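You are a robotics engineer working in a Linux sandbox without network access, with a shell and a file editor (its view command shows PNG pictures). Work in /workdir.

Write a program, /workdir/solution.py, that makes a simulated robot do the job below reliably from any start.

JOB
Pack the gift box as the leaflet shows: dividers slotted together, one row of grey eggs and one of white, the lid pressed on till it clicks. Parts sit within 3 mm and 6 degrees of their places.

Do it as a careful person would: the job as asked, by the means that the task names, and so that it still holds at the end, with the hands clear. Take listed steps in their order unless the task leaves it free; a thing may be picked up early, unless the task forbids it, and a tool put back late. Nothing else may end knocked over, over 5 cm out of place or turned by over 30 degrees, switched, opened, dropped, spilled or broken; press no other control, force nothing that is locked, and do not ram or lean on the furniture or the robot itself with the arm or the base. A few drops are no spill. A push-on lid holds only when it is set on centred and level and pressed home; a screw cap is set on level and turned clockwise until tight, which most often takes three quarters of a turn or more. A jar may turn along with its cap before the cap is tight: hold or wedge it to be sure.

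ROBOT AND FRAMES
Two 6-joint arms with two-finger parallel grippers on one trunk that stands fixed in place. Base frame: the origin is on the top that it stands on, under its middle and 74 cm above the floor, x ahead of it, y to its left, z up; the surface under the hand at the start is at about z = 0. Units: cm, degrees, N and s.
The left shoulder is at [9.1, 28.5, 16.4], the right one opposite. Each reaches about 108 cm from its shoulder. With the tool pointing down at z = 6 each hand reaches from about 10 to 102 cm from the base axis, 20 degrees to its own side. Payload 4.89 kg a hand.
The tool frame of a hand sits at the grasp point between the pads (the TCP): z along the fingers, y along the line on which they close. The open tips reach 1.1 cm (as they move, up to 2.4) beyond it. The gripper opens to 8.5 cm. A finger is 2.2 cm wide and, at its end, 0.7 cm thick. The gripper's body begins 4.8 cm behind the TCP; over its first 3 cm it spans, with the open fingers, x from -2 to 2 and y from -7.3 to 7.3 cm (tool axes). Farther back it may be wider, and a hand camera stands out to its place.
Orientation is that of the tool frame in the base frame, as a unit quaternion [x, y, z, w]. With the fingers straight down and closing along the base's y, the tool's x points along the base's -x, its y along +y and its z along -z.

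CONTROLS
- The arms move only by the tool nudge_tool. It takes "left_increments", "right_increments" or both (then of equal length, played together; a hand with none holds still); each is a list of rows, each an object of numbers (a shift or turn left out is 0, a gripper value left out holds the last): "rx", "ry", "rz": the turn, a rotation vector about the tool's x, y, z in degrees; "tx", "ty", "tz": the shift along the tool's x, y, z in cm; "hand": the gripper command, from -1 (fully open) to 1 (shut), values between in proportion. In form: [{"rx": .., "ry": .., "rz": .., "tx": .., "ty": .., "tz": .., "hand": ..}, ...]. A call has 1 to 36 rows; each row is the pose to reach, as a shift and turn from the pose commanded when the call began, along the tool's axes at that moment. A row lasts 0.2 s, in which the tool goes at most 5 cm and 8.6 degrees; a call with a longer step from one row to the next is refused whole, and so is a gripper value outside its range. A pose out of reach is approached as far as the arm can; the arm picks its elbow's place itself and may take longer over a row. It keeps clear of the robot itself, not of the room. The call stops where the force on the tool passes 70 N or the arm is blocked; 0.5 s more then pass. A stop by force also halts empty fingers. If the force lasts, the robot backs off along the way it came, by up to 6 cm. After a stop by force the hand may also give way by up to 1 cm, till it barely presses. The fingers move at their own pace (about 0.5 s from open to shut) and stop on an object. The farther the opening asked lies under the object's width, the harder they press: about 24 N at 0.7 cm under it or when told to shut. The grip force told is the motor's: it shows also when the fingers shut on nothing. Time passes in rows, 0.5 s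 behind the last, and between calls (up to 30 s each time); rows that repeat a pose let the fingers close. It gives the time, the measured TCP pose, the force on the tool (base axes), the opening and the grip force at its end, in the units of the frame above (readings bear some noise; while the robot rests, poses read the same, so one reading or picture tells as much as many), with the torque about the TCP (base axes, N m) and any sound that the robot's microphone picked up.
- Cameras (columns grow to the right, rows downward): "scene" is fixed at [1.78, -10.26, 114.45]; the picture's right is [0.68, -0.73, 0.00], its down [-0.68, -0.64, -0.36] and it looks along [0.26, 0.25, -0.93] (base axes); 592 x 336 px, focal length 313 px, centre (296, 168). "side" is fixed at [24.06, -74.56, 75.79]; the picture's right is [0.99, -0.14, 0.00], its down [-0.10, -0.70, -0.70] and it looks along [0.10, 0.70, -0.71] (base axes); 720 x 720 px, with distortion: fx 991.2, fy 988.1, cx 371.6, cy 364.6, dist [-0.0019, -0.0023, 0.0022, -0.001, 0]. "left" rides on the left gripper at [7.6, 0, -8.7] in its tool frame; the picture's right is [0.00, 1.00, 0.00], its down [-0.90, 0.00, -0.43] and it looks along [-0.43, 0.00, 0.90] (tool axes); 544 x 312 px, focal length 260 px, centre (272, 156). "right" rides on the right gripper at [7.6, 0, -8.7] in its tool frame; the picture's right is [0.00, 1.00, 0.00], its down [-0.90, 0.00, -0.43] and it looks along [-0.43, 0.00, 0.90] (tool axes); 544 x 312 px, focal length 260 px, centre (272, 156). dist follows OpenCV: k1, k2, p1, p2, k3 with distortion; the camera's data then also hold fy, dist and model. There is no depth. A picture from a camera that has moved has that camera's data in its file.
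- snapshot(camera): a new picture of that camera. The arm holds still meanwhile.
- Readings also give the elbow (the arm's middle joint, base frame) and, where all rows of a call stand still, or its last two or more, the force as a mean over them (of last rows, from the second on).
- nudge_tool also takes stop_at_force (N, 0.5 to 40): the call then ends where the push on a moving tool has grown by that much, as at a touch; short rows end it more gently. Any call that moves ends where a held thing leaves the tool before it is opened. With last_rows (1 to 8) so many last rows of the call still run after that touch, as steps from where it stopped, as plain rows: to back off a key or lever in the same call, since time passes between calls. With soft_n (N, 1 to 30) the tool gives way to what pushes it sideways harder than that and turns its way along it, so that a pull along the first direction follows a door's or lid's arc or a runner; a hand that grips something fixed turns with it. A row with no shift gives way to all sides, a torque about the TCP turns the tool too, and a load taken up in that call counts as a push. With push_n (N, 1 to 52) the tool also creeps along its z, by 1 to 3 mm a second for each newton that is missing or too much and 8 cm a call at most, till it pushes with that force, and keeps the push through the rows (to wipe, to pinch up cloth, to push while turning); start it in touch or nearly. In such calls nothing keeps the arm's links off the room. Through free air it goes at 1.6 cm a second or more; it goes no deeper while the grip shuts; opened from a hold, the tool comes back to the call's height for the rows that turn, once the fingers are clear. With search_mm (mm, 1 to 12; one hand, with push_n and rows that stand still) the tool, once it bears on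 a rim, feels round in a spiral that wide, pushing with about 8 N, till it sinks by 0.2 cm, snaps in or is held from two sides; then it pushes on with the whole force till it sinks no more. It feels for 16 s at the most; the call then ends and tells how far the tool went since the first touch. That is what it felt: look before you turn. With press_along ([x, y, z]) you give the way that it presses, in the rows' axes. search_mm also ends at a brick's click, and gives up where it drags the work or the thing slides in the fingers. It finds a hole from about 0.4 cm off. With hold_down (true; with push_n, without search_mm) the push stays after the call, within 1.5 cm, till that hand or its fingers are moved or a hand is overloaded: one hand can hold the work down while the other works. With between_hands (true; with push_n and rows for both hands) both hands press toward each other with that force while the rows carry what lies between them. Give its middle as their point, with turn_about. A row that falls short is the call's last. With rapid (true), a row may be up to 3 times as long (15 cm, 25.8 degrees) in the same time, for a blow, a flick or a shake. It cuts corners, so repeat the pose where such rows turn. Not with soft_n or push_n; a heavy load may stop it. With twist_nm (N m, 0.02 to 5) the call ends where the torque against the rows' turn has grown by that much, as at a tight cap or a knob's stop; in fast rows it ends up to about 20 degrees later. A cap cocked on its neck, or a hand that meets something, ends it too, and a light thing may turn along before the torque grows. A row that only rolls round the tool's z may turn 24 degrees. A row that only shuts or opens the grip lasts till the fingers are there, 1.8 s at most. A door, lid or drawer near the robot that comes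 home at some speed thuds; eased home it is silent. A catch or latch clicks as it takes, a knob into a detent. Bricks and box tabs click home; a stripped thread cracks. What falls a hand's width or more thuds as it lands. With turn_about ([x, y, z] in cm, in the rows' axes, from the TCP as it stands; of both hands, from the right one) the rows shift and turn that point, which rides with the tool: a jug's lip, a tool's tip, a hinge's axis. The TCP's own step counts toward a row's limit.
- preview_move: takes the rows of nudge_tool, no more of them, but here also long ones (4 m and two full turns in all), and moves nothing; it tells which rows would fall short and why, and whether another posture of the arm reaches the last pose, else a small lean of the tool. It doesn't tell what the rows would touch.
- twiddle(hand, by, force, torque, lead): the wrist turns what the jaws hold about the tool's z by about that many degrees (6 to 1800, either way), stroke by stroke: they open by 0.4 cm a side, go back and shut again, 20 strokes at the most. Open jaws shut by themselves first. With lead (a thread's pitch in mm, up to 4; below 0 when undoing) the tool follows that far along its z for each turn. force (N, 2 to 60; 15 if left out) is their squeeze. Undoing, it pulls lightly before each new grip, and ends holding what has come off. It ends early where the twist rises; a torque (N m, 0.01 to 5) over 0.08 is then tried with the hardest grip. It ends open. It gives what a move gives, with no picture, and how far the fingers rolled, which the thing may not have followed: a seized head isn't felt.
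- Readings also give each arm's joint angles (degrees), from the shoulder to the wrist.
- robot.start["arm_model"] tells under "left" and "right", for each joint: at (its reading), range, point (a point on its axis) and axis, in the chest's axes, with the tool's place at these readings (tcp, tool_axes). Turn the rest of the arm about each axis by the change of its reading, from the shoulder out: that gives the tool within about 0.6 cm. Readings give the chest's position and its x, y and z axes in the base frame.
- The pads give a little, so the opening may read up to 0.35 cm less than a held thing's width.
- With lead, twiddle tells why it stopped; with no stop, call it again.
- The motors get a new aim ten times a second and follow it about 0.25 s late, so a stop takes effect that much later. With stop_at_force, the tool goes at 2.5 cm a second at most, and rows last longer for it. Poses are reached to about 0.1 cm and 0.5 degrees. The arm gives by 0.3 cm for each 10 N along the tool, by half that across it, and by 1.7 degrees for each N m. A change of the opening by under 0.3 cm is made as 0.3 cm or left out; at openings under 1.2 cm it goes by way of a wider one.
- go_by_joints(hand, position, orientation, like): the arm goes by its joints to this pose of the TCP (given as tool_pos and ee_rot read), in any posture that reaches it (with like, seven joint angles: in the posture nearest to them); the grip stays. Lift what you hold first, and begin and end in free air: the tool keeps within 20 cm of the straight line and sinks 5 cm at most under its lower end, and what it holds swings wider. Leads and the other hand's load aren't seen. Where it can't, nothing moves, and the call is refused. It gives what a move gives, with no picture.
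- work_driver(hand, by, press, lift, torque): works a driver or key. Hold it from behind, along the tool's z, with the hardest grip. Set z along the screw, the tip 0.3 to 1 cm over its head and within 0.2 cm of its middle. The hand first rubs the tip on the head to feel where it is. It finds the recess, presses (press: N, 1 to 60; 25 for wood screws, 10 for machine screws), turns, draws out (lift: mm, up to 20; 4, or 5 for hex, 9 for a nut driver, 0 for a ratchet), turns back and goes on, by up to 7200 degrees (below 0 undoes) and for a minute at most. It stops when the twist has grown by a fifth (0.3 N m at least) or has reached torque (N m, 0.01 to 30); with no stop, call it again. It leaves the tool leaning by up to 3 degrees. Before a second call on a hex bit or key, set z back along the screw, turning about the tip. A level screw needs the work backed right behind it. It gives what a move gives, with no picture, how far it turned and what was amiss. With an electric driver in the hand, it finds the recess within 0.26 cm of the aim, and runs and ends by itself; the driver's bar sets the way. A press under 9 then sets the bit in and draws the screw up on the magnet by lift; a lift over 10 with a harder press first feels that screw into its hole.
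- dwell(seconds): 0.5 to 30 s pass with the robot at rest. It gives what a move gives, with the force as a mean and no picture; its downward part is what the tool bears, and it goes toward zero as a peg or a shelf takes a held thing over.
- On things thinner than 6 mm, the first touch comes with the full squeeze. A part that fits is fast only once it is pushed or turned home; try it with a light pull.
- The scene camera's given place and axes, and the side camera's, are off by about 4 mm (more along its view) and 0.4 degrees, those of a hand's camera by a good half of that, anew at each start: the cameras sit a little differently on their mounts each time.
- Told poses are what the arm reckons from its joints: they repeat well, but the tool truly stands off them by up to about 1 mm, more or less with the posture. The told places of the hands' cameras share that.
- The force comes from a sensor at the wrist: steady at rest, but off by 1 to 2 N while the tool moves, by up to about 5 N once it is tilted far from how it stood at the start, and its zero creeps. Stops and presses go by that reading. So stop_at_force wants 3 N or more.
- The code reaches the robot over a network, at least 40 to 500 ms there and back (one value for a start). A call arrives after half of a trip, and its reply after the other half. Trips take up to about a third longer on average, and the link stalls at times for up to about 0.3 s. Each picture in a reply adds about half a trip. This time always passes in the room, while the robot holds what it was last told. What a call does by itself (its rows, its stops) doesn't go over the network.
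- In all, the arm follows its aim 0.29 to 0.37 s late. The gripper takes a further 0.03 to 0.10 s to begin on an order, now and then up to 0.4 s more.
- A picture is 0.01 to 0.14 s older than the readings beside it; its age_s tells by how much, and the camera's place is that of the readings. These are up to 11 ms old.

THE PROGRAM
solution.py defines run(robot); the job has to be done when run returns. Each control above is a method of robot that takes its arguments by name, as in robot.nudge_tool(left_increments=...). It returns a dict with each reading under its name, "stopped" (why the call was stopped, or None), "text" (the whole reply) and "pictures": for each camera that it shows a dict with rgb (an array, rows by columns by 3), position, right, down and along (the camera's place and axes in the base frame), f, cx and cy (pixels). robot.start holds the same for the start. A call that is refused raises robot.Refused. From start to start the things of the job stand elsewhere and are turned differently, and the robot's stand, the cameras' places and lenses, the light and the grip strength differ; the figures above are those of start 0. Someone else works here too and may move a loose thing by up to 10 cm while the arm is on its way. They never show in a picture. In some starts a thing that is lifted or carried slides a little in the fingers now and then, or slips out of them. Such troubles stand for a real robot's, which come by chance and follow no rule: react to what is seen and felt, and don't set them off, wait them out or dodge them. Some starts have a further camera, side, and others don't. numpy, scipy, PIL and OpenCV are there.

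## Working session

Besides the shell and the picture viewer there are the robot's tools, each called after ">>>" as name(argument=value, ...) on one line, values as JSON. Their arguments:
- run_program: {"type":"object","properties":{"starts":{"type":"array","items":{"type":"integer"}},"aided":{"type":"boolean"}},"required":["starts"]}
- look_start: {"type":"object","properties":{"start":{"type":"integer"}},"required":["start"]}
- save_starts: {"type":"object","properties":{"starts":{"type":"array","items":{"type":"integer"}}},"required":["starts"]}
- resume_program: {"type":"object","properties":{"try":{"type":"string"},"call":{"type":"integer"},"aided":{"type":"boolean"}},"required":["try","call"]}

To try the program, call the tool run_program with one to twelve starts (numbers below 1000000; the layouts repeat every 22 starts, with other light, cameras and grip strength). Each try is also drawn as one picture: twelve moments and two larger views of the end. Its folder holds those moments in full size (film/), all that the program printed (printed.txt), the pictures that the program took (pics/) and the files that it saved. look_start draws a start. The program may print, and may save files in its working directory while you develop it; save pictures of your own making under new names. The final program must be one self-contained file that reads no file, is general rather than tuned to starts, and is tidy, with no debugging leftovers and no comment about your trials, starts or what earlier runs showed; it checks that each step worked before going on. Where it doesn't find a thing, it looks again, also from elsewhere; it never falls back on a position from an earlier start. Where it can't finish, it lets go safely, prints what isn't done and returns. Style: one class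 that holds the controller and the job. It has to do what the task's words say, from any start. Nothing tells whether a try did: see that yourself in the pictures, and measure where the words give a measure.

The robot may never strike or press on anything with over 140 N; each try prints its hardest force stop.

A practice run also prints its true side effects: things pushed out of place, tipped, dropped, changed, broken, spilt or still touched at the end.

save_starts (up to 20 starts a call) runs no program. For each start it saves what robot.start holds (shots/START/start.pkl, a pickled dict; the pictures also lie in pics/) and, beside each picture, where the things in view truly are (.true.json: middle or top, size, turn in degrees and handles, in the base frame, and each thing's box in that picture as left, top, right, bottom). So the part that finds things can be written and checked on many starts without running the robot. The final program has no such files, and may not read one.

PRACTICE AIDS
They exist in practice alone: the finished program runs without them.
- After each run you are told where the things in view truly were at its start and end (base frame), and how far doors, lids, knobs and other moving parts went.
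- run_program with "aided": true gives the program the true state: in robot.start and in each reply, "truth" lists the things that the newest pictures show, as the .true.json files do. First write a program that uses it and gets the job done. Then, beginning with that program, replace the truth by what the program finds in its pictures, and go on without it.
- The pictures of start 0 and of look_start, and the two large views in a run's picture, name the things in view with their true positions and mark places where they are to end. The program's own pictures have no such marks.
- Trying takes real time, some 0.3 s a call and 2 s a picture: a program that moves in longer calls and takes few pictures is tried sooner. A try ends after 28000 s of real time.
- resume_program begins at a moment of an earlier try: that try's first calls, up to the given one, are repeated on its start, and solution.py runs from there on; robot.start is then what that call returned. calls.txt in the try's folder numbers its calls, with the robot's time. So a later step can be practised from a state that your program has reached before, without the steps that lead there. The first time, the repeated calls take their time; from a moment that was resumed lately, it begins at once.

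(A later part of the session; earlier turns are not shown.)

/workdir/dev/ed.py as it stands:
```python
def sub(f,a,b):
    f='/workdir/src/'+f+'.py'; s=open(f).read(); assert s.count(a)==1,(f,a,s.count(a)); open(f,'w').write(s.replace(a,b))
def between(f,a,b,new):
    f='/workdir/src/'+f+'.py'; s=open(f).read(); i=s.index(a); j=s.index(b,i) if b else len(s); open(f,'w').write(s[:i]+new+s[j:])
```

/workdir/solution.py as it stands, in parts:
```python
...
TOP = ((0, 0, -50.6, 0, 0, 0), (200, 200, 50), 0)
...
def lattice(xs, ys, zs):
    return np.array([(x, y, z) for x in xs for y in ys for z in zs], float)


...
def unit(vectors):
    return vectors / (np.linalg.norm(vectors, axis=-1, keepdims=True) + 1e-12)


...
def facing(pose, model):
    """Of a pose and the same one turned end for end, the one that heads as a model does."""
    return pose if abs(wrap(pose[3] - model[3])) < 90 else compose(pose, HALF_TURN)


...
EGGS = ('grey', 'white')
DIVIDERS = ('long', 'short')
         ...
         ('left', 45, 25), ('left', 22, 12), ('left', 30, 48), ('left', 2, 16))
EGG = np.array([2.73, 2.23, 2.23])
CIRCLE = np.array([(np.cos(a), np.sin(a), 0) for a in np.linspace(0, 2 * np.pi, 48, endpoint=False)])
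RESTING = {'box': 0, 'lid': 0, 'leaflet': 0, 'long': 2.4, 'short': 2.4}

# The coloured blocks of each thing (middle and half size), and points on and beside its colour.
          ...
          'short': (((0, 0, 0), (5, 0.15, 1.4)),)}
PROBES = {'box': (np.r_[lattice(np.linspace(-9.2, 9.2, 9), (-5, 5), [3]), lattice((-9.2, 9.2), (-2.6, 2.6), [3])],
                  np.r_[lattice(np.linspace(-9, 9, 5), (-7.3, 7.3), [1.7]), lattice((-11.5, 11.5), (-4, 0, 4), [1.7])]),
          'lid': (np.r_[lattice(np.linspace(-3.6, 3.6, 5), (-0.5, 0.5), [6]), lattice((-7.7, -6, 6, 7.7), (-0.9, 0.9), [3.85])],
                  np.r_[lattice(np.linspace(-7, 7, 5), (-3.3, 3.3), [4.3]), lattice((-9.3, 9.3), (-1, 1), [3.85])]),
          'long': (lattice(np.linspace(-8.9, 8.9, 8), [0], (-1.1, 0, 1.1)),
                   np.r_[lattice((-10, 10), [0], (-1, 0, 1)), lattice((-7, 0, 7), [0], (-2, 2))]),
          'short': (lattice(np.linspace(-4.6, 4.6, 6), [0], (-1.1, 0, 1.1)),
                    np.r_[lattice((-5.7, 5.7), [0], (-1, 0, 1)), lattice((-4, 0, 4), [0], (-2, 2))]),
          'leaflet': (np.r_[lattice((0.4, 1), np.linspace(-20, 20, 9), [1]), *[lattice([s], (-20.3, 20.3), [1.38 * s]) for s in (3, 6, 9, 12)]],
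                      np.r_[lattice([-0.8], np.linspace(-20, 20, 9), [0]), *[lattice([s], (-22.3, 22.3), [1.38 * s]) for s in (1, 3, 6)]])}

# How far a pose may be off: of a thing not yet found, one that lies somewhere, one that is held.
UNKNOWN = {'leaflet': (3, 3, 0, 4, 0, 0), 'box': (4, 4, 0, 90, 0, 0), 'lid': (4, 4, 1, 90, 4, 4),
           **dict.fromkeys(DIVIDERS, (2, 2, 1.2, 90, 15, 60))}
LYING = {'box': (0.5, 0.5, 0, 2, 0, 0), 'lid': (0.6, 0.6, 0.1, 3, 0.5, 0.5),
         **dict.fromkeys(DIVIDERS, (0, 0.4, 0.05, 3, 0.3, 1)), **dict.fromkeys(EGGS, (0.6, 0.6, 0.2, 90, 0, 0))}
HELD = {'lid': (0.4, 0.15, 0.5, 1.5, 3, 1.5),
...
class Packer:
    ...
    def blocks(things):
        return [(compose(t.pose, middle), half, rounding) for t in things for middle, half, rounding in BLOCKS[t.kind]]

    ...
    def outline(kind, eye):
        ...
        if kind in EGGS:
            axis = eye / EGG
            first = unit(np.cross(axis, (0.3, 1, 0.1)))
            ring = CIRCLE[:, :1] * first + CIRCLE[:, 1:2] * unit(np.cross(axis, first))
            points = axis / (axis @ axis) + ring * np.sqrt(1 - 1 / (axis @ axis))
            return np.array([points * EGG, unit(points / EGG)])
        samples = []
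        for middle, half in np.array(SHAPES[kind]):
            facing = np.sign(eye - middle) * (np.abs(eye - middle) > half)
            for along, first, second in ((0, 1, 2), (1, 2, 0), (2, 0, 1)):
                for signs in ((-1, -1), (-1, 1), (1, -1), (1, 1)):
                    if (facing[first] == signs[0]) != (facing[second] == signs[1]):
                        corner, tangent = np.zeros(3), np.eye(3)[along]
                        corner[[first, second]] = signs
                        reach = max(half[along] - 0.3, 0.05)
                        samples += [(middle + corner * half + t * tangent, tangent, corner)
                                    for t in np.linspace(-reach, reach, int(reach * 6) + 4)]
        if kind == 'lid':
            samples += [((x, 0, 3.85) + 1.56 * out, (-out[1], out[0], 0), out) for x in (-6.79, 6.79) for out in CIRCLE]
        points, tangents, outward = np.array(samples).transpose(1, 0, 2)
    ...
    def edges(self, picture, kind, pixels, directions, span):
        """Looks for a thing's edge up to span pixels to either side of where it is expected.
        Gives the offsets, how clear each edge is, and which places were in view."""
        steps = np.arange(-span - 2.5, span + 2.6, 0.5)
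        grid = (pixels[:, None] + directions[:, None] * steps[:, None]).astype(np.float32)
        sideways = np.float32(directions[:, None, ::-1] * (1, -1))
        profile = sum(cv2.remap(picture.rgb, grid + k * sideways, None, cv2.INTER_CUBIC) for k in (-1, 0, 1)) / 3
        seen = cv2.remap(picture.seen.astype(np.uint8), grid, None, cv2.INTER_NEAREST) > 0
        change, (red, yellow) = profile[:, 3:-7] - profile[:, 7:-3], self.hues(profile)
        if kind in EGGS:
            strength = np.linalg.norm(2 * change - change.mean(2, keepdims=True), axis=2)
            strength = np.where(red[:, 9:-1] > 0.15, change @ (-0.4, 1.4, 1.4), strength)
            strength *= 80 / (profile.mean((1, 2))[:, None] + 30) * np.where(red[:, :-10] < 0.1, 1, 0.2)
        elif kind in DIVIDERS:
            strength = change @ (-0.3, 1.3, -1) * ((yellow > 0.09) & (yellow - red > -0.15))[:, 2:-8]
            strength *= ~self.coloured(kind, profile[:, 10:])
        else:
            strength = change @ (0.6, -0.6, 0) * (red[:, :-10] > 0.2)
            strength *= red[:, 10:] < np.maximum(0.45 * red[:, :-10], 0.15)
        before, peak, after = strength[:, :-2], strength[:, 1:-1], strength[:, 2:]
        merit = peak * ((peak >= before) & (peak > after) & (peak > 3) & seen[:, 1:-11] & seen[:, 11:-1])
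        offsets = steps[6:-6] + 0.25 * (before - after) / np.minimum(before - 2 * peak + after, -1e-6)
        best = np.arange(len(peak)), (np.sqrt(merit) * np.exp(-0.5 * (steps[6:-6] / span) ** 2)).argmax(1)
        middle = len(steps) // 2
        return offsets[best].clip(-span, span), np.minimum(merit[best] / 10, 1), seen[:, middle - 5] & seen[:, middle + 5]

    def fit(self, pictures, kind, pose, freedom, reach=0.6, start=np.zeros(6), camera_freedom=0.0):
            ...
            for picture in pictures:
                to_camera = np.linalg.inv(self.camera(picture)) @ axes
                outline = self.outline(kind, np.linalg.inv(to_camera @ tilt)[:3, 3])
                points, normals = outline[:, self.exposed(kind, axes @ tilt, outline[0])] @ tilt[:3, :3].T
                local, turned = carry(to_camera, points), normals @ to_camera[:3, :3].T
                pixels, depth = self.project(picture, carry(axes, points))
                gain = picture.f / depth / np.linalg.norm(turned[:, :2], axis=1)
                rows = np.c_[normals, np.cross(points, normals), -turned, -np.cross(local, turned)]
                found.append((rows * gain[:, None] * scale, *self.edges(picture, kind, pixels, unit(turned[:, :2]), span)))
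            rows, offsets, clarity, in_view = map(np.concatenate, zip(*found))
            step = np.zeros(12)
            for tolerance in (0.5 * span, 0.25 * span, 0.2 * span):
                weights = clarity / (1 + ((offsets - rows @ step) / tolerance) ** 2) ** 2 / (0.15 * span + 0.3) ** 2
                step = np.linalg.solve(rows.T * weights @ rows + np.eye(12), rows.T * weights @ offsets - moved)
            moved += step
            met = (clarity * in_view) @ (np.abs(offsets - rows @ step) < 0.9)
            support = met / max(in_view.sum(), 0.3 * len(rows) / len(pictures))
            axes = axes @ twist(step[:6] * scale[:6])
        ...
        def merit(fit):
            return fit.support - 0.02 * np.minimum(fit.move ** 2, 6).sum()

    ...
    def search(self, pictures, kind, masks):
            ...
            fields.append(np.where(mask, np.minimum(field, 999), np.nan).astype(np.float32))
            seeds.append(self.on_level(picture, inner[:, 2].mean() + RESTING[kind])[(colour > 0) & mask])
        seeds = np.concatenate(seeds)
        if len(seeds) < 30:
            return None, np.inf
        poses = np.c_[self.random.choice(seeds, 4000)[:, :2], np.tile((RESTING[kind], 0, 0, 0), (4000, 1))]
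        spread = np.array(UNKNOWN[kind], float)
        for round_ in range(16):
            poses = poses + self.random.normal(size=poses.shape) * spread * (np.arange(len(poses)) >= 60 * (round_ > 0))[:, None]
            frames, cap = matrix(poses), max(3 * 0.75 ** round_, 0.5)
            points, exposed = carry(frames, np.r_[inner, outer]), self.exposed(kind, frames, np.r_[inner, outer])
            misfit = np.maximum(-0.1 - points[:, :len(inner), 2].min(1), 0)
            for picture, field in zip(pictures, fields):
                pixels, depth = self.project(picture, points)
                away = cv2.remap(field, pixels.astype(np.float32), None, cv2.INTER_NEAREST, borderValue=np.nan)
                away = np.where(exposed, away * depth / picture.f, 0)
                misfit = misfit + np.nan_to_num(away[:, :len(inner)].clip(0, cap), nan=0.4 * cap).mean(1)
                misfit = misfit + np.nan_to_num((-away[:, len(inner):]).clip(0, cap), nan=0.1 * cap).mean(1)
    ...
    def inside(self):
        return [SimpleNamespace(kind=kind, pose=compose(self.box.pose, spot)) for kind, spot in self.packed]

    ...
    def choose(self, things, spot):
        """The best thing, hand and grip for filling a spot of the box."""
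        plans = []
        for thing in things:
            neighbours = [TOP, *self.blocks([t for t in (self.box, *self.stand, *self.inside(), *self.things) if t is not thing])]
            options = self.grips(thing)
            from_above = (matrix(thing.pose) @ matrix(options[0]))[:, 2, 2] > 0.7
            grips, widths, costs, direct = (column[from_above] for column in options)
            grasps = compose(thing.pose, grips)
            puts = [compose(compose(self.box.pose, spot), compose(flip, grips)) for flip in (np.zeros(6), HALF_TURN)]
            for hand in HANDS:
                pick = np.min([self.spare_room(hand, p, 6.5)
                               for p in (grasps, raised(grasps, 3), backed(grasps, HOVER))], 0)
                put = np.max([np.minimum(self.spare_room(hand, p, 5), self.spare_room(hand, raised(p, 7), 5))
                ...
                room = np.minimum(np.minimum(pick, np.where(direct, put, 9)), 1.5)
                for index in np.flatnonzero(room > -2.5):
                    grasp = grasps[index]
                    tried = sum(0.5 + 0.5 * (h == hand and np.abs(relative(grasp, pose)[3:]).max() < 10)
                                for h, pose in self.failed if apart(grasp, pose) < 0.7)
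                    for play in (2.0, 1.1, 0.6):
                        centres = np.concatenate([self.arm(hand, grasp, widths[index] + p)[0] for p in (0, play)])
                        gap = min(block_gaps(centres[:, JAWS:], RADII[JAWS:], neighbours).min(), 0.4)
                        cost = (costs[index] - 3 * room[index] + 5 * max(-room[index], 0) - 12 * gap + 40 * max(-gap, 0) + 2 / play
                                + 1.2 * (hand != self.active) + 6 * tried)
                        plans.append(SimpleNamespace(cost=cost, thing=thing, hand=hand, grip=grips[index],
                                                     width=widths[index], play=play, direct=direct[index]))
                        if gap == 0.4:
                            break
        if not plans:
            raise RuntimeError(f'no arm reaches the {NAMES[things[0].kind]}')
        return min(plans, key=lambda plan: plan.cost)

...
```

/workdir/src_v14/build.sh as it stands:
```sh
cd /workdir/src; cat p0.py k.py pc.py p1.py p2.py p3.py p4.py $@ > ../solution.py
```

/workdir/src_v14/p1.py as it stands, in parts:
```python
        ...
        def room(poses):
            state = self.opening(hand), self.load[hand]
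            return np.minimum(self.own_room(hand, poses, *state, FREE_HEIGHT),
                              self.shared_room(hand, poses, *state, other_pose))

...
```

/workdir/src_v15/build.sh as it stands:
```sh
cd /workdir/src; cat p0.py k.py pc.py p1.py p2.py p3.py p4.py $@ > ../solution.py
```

```bash
cd /workdir/dev; python3 - <<'E'
from ed import *
between('k','PROBES = {','# How far a pose may be off','''PROBES = {'box': (np.r_[lattice(np.linspace(-9.2, 9.2, 9), (-5, 5), [3]), lattice((-9.2, 9.2), (-2.6, 2.6), [3])],
                  np.r_[lattice(np.linspace(-9, 9, 5), (-7.3, 7.3), [1.7]),
                        lattice((-11.5, 11.5), (-4, 0, 4), [1.7])]),
          'lid': (np.r_[lattice(np.linspace(-3.6, 3.6, 5), (-0.5, 0.5), [6]),
                        lattice((-7.7, -6, 6, 7.7), (-0.9, 0.9), [3.85])],
                  np.r_[lattice(np.linspace(-7, 7, 5), (-3.3, 3.3), [4.3]), lattice((-9.3, 9.3), (-1, 1), [3.85])]),
          'long': (lattice(np.linspace(-8.9, 8.9, 8), [0], (-1.1, 0, 1.1)),
                   np.r_[lattice((-10, 10), [0], (-1, 0, 1)), lattice((-7, 0, 7), [0], (-2, 2))]),
          'short': (lattice(np.linspace(-4.6, 4.6, 6), [0], (-1.1, 0, 1.1)),
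                    np.r_[lattice((-5.7, 5.7), [0], (-1, 0, 1)), lattice((-4, 0, 4), [0], (-2, 2))]),
          'leaflet': (np.r_[lattice((0.4, 1), np.linspace(-20, 20, 9), [1]),
                            *[lattice([s], (-20.3, 20.3), [1.38 * s]) for s in (3, 6, 9, 12)]],
                      np.r_[lattice([-0.8], np.linspace(-20, 20, 9), [0]),
                            *[lattice([s], (-22.3, 22.3), [1.38 * s]) for s in (1, 3, 6)]])}

''')
between('k','# How far a pose may be off',None,'''# How far each figure of a pose may be off: of a thing not yet found, one that lies somewhere,
# one that is held and one that has been placed.
UNKNOWN = {'leaflet': (3, 3, 0, 4, 0, 0), 'box': (4, 4, 0, 90, 0, 0), 'lid': (4, 4, 1, 90, 4, 4),
           **dict.fromkeys(DIVIDERS, (2, 2, 1.2, 90, 15, 60))}
LYING = {'box': (0.5, 0.5, 0, 2, 0, 0), 'lid': (0.6, 0.6, 0.1, 3, 0.5, 0.5),
         **dict.fromkeys(DIVIDERS, (0, 0.4, 0.05, 3, 0.3, 1)), **dict.fromkeys(EGGS, (0.6, 0.6, 0.2, 90, 0, 0))}
HELD = {'lid': (0.4, 0.15, 0.5, 1.5, 3, 1.5),
        **dict.fromkeys(DIVIDERS, (0.5, 0.15, 0.7, 1, 4, 1.5)), **dict.fromkeys(EGGS, (0.4, 0.4, 0.7, 12, 0, 0))}
PLACED = {'lid': (0.4, 0.4, 0.4, 3, 2, 2), **dict.fromkeys(DIVIDERS, (0.3, 0.3, 0.5, 3, 3, 1)),
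          **dict.fromkeys(EGGS, (0.4, 0.4, 0.4, 30, 0, 0))}
TIED = (0.15, 0.15, 0, 0.5, 0, 0)           # the box, from one hand's camera to the other's
SLOPING = (0.5, 0.5, 0.2, 60, 25, 0)        # an egg that may have one end up
FALLEN = (0.4, 0.4, 0.4, 3, 3, 10)          # a divider or the lid that may lie any way

# The least share of its outline that has to be met for a thing to count as seen.
SUPPORT = {'box': 0.35, 'lid': 0.5, **dict.fromkeys(DIVIDERS, 0.45), **dict.fromkeys(EGGS, 0.6)}


''')
sub('k',"""EGG = np.array([2.73, 2.23, 2.23])
""","""EGG = np.array([2.73, 2.23, 2.23])          # half axes
""")
sub('k',"""RESTING = {'box': 0, 'lid': 0, 'leaflet': 0, 'long': 2.4, 'short': 2.4}
""","""RESTING = {'box': 0, 'lid': 0, 'leaflet': 0, 'long': 2.4, 'short': 2.4}     # height of each thing's frame
""")
sub('p2',"""        middle = len(steps) // 2
        return offsets[best].clip(-span, span), np.minimum(merit[best] / 10, 1), seen[:, middle - 5] & seen[:, middle + 5]
""","""        in_view = seen[:, len(steps) // 2 - 5] & seen[:, len(steps) // 2 + 5]
        return offsets[best].clip(-span, span), np.minimum(merit[best] / 10, 1), in_view
""")
sub('p2',"""                found.append((rows * gain[:, None] * scale, *self.edges(picture, kind, pixels, unit(turned[:, :2]), span)))
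""","""                edges = self.edges(picture, kind, pixels, unit(turned[:, :2]), span)
                found.append((rows * gain[:, None] * scale, *edges))
""")
sub('p2',"""            poses = poses + self.random.normal(size=poses.shape) * spread * (np.arange(len(poses)) >= 60 * (round_ > 0))[:, None]
""","""            changed = np.arange(len(poses)) >= 60 * (round_ > 0)
            poses = poses + self.random.normal(size=poses.shape) * spread * changed[:, None]
""")
sub('p3',"""            neighbours = [TOP, *self.blocks([t for t in (self.box, *self.stand, *self.inside(), *self.things) if t is not thing])]
""","""            others = [t for t in (self.box, *self.stand, *self.inside(), *self.things) if t is not thing]
            neighbours = [TOP, *self.blocks(others)]
""")
sub('p3',"""                        cost = (costs[index] - 3 * room[index] + 5 * max(-room[index], 0) - 12 * gap + 40 * max(-gap, 0) + 2 / play
                                + 1.2 * (hand != self.active) + 6 * tried)
""","""                        tightness = 5 * max(-room[index], 0) - 3 * room[index] + 40 * max(-gap, 0) - 12 * gap
                        cost = costs[index] + tightness + 2 / play + 1.2 * (hand != self.active) + 6 * tried
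""")
sub('p2',"""            facing = np.sign(eye - middle) * (np.abs(eye - middle) > half)
""","""            visible = np.sign(eye - middle) * (np.abs(eye - middle) > half)
""")
sub('p2',"""(facing[first] == signs[0]) != (facing[second] == signs[1])""","""(visible[first] == signs[0]) != (visible[second] == signs[1])""")
E
cd ..; sh src/build.sh; awk 'length>120{print FILENAME": "FNR": "length}' solution.py; sed -n 146,160p solution.py; wc solution.py; python3 -c "import solution"; sh src/build.sh dbg.py drop.py
```

```text
EGGS = ('grey', 'white')
DIVIDERS = ('long', 'short')
NAMES = {'long': 'long divider', 'short': 'short divider', 'grey': 'grey egg', 'white': 'white egg',
         'lid': 'lid', 'box': 'gift box'}
HALF_TURN = (0, 0, 0, 180, 0, 0)

# The parts in the leaflet's order, with their poses in the box.
SPOTS = [('long', (0, 0, 1.8, 0, 0, 0)),
         *[('short', (x, 0, 1.8, 90, 0, 0)) for x in (-3.13, 3.13)],
         *[(kind, (x, y, 2.65, 0, 0, 0)) for kind, y in zip(EGGS, (2.62, -2.62)) for x in (-6.26, 6.26, 0)],
         ('lid', (0, 0, 2.0, 0, 0, 0))]
HOLDS = {'long': (-1.9, 2.35, 0.3), 'short': (2.3, 2.35, 0.3), 'lid': (0, 7.1, 1.6)}   # TCP x and z, width
EDGE_HOLDS = {'long': {4.4: 10, 6.3: 10, 8: 12},            # how far out a lying divider is pinched, and the cost
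              'short': {3.4: 10, 4.5: 11, 5.3: 14}}
 1319  9044 75004 solution.py
```

>>> run_program(starts=[46,48,50,51], aided=true)

```text
start 46: the program ran to its end; ended at 1893 s after 759 calls; force stops 0; side effects: none; picture: runs/021_start46/film.png
truly, at the start (base frame, cm): gift box middle [39.0, -0.1, 1.7], turned 87.0 degrees; long divider middle [50.4, -20.6, 2.4], turned -101.0 degrees; short divider middle [42.1, -19.0, 2.4], turned -101.0 degrees; short divider middle [46.2, -19.8, 2.4], turned -101.0 degrees; grey duck egg middle [28.0, 28.0, 2.7], turned 28.0 degrees; grey duck egg middle [50.1, 33.3, 2.3], turned -168.0 degrees; grey duck egg middle [48.8, 21.1, 2.3], turned 85.0 degrees; white duck egg middle [25.9, 2.3, 2.3], turned -21.0 degrees; white duck egg middle [34.3, 44.3, 2.3], turned 149.0 degrees; white duck egg middle [18.8, 10.7, 2.3], turned -26.0 degrees; clear lid middle [20.9, -23.4, 3.1], turned 30.0 degrees; leaflet middle [64.4, 5.3, 13.3], turned -90.0 degrees; divider stand middle [46.2, -19.8, 1.0], turned -101.0 degrees
truly, at the end (base frame, cm): gift box middle [39.1, -0.5, 1.7], turned 87.0 degrees; long divider middle [39.1, -0.4, 1.8], turned -93.0 degrees; short divider middle [39.0, -3.6, 1.8], turned -1.0 degrees; short divider middle [39.3, 2.7, 1.8], turned 179.0 degrees; grey duck egg middle [36.9, 5.9, 2.7], turned 87.0 degrees; grey duck egg middle [36.0, -6.6, 2.7], turned -93.0 degrees; grey duck egg middle [36.5, -0.3, 2.7], turned 87.0 degrees; white duck egg middle [42.1, 5.6, 2.7], turned -93.0 degrees; white duck egg middle [41.8, -0.7, 2.7], turned 84.0 degrees; white duck egg middle [41.6, -6.6, 2.7], turned -93.0 degrees; clear lid middle [39.1, -0.5, 5.1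], turned 87.0 degrees; divider stand middle [46.2, -19.8, 1.0], turned -101.0 degrees; leaflet middle [64.4, 5.3, 13.3], turned -90.0 degrees; egg flat middle [32.2, 27.0, 0.6], turned -90.0 degrees
Setback: the long divider was dropped for practice.
Setback: the long divider was dropped for practice.
Setback: the short divider was dropped for practice.
Setback: something is in the way beside the short divider.
Setback: the short divider was dropped for practice.
Setback: the lid was dropped for practice.
Setback: the lid was dropped for practice.

start 48: the program ran to its end; ended at 4611 s after 1927 calls; force stops 0; side effects: none; picture: runs/021_start48/film.png
truly, at the start (base frame, cm): gift box middle [32.9, -3.8, 1.7], turned -88.0 degrees; long divider middle [48.7, -21.2, 2.4], turned -75.0 degrees; short divider middle [40.6, -23.5, 2.4], turned -75.0 degrees; short divider middle [44.7, -22.4, 2.4], turned -75.0 degrees; grey duck egg middle [19.4, 0.9, 2.3], turned 96.0 degrees; grey duck egg middle [45.6, 11.1, 2.3], turned -59.0 degrees; grey duck egg middle [32.7, 46.7, 2.3], turned -81.0 degrees; white duck egg middle [9.9, 17.6, 2.3], turned -168.0 degrees; white duck egg middle [11.1, 6.9, 2.3], turned -62.0 degrees; white duck egg middle [46.2, -0.2, 2.3], turned -105.0 degrees; clear lid middle [10.0, -16.5, 3.1], turned 28.0 degrees; leaflet middle [63.2, 0.8, 13.3], turned -90.0 degrees; egg flat middle [32.2, 27.0, 0.6], turned -90.0 degrees; divider stand middle [44.7, -22.4, 1.0], turned -75.0 degrees
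truly, at the end (base frame, cm): gift box middle [24.7, -7.5, 1.7], turned -84.0 degrees; long divider middle [43.2, -23.1, 3.3], turned -163.0 degrees; short divider middle [24.5, -6.1, 0.6], turned 6.0 degrees; short divider middle [46.2, -22.2, 4.7], turned -73.0 degrees; grey duck egg middle [21.4, -1.6, 2.7], turned -88.0 degrees; grey duck egg middle [22.8, -14.3, 2.7], turned -93.0 degrees; grey duck egg middle [22.5, -9.1, 2.7], turned -95.0 degrees; white duck egg middle [9.9, 17.6, 2.3], turned -168.0 degrees; white duck egg middle [11.1, 6.9, 2.3], turned -62.0 degrees; white duck egg middle [46.2, -0.2, 2.3], turned -105.0 degrees; clear lid middle [8.7, -17.2, 3.1], turned 24.0 degrees; divider stand middle [44.6, -22.4, 1.0], turned -74.0 degrees; egg flat middle [32.2, 27.0, 0.6], turned -90.0 degrees; leaflet middle [63.2, 0.8, 13.3], turned -90.0 degrees
Setback: the long divider was dropped for practice.
Setback: the long divider slipped out of the right hand.
Setback: the long divider was dropped for practice.
Setback: no long divider is seen.
Setback: the long divider is no longer where it was seen.
Setback: the short divider is no longer where it was seen.
Setback: the short divider was dropped for practice.
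Setback: the short divider was dropped for practice.
Setback: the right hand did not get hold of the short divider.
Setback: the short divider does not go into its place.
Setback: the short divider slipped out of the right hand.
Setback: the short divider does not go into its place.
Setback: the short divider does not go into its place.
Setback: the short divider does not go into its place.
Setback: the short divider does not go into its place.
Setback: the short divider does not go into its place.
Setback: the grey egg was dropped for practice.
Setback: the grey egg was dropped for practice.
Setback: the grey egg was dropped for practice.
Setback: the grey egg slipped out of the left hand.
Setback: the grey egg slipped out of the left hand.
Setback: the grey egg slipped out of the left hand.
Setback: the grey egg slipped out of the left hand.
Setback: the grey egg slipped out of the left hand.
Setback: the grey egg is no longer where it was seen.
Setback: the grey egg slipped out of the left hand.
Setback: the grey egg slipped out of the left hand.
Setback: the grey egg slipped out of the left hand.
Setback: the grey egg slipped out of the left hand.
Setback: the grey egg slipped out of the left hand.
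Setback: the grey egg slipped out of the left hand.
Setback: the grey egg slipped out of the left hand.
Setback: the grey egg slipped out of the left hand.
Setback: the grey egg slipped out of the left hand.
Setback: the grey egg is no longer where it was seen.
Setback: the grey egg slipped out of the left hand.
Setback: the grey egg slipped out of the left hand.
Not done: grey egg, white egg, white egg, white egg, lid

start 50: the program ran to its end; ended at 1638 s after 685 calls; force stops 0; side effects: none; picture: runs/021_start50/film.png
truly, at the start (base frame, cm): gift box middle [23.2, -3.3, 1.7], turned -1.0 degrees; long divider middle [49.6, -18.3, 2.4], turned -79.0 degrees; short divider middle [41.3, -19.9, 2.4], turned -79.0 degrees; short divider middle [45.5, -19.1, 2.4], turned -79.0 degrees; grey duck egg middle [21.1, 12.4, 2.3], turned -76.0 degrees; grey duck egg middle [19.5, 20.4, 2.3], turned 154.0 degrees; grey duck egg middle [36.4, 28.9, 2.7], turned -101.0 degrees; white duck egg middle [47.6, 23.1, 2.3], turned 55.0 degrees; white duck egg middle [47.5, 36.7, 2.3], turned -167.0 degrees; white duck egg middle [40.5, 0.7, 2.3], turned -159.0 degrees; clear lid middle [22.0, -25.2, 3.1], turned -115.0 degrees; leaflet middle [64.1, 0.0, 13.3], turned -90.0 degrees; divider stand middle [45.5, -19.1, 1.0], turned -79.0 degrees; egg flat middle [33.3, 22.5, 0.6], turned -90.0 degrees
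truly, at the end (base frame, cm): gift box middle [23.2, -3.4, 1.7], turned -2.0 degrees; long divider middle [23.2, -3.4, 1.8], turned 178.0 degrees; short divider middle [26.3, -3.5, 1.8], turned -89.0 degrees; short divider middle [20.1, -3.3, 1.8], turned 88.0 degrees; grey duck egg middle [17.0, -0.5, 2.7], turned 179.0 degrees; grey duck egg middle [23.3, -0.7, 2.7], turned 179.0 degrees; grey duck egg middle [29.4, -0.9, 2.7], turned 178.0 degrees; white duck egg middle [16.9, -5.8, 2.7], turned -2.0 degrees; white duck egg middle [29.5, -6.0, 2.7], turned 178.0 degrees; white duck egg middle [23.2, -6.0, 2.7], turned 178.0 degrees; clear lid middle [23.2, -3.4, 5.1], turned 178.0 degrees; divider stand middle [45.6, -19.1, 1.0], turned -80.0 degrees; egg flat middle [33.3, 22.5, 0.6], turned -90.0 degrees; leaflet middle [64.1, 0.0, 13.3], turned -90.0 degrees
Setback: the long divider was dropped for practice.
Setback: the long divider was dropped for practice.
Setback: the short divider was dropped for practice.
Setback: the short divider is no longer where it was seen.
Setback: the short divider was dropped for practice.
Setback: the lid was dropped for practice.
Setback: the lid was dropped for practice.

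start 51: the program ran to its end; ended at 2994 s after 1038 calls; force stops 0; side effects: none; picture: runs/021_start51/film.png
truly, at the start (base frame, cm): gift box middle [24.4, -1.5, 1.7], turned 0.0 degrees; long divider middle [40.1, -23.1, 2.4], turned -77.0 degrees; short divider middle [32.0, -24.9, 2.4], turned -77.0 degrees; short divider middle [36.1, -24.0, 2.4], turned -77.0 degrees; grey duck egg middle [5.0, 9.4, 2.3], turned 174.0 degrees; grey duck egg middle [5.2, 17.8, 2.3], turned -167.0 degrees; grey duck egg middle [22.0, 10.4, 2.3], turned -169.0 degrees; white duck egg middle [-4.6, 20.3, 2.3], turned -81.0 degrees; white duck egg middle [40.2, 5.7, 2.3], turned -169.0 degrees; white duck egg middle [36.8, 19.8, 2.3], turned -60.0 degrees; clear lid middle [7.3, -18.1, 3.1], turned 163.0 degrees; leaflet middle [54.5, 1.0, 13.3], turned -90.0 degrees; divider stand middle [36.1, -24.0, 1.0], turned -77.0 degrees
truly, at the end (base frame, cm): gift box middle [24.3, -1.6, 1.7], turned 0.0 degrees; long divider middle [24.3, -1.6, 1.8], turned 0.0 degrees; short divider middle [27.4, -1.6, 1.8], turned -90.0 degrees; short divider middle [21.2, -1.6, 1.8], turned -90.0 degrees; grey duck egg middle [24.2, 1.0, 2.7], turned -179.0 degrees; grey duck egg middle [30.5, 1.1, 2.7], turned 179.0 degrees; grey duck egg middle [18.1, 1.1, 2.7], turned 180.0 degrees; white duck egg middle [-15.0, 18.5, 2.2], turned -81.0 degrees; white duck egg middle [30.4, -4.3, 2.7], turned -179.0 degrees; white duck egg middle [18.1, -4.3, 2.7], turned 1.0 degrees; clear lid middle [7.3, -18.1, 3.1], turned 163.0 degrees; divider stand middle [36.0, -24.0, 1.0], turned -78.0 degrees; egg flat middle [22.2, 27.0, 0.6], turned -90.0 degrees
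Setback: the long divider was dropped for practice.
Setback: the long divider was dropped for practice.
Setback: the short divider was dropped for practice.
Setback: the short divider was dropped for practice.
Setback: the grey egg was dropped for practice.
Setback: the grey egg was dropped for practice.
Setback: the white egg was dropped for practice.
Setback: the white egg was dropped for practice.
Setback: no white egg is seen.
Setback: no white egg is seen.
Setback: no white egg is seen.
Setback: no white egg is seen.
Setback: no white egg is seen.
Setback: no white egg is seen.
Setback: no white egg is seen.
Setback: no white egg is seen.
Setback: no white egg is seen.
Setback: no white egg is seen.
Setback: no white egg is seen.
Setback: no white egg is seen.
Setback: no white egg is seen.
Setback: no white egg is seen.
Setback: no white egg is seen.
Setback: no white egg is seen.
Setback: no white egg is seen.
Setback: no white egg is seen.
Setback: no white egg is seen.
Not done: white egg, lid
```

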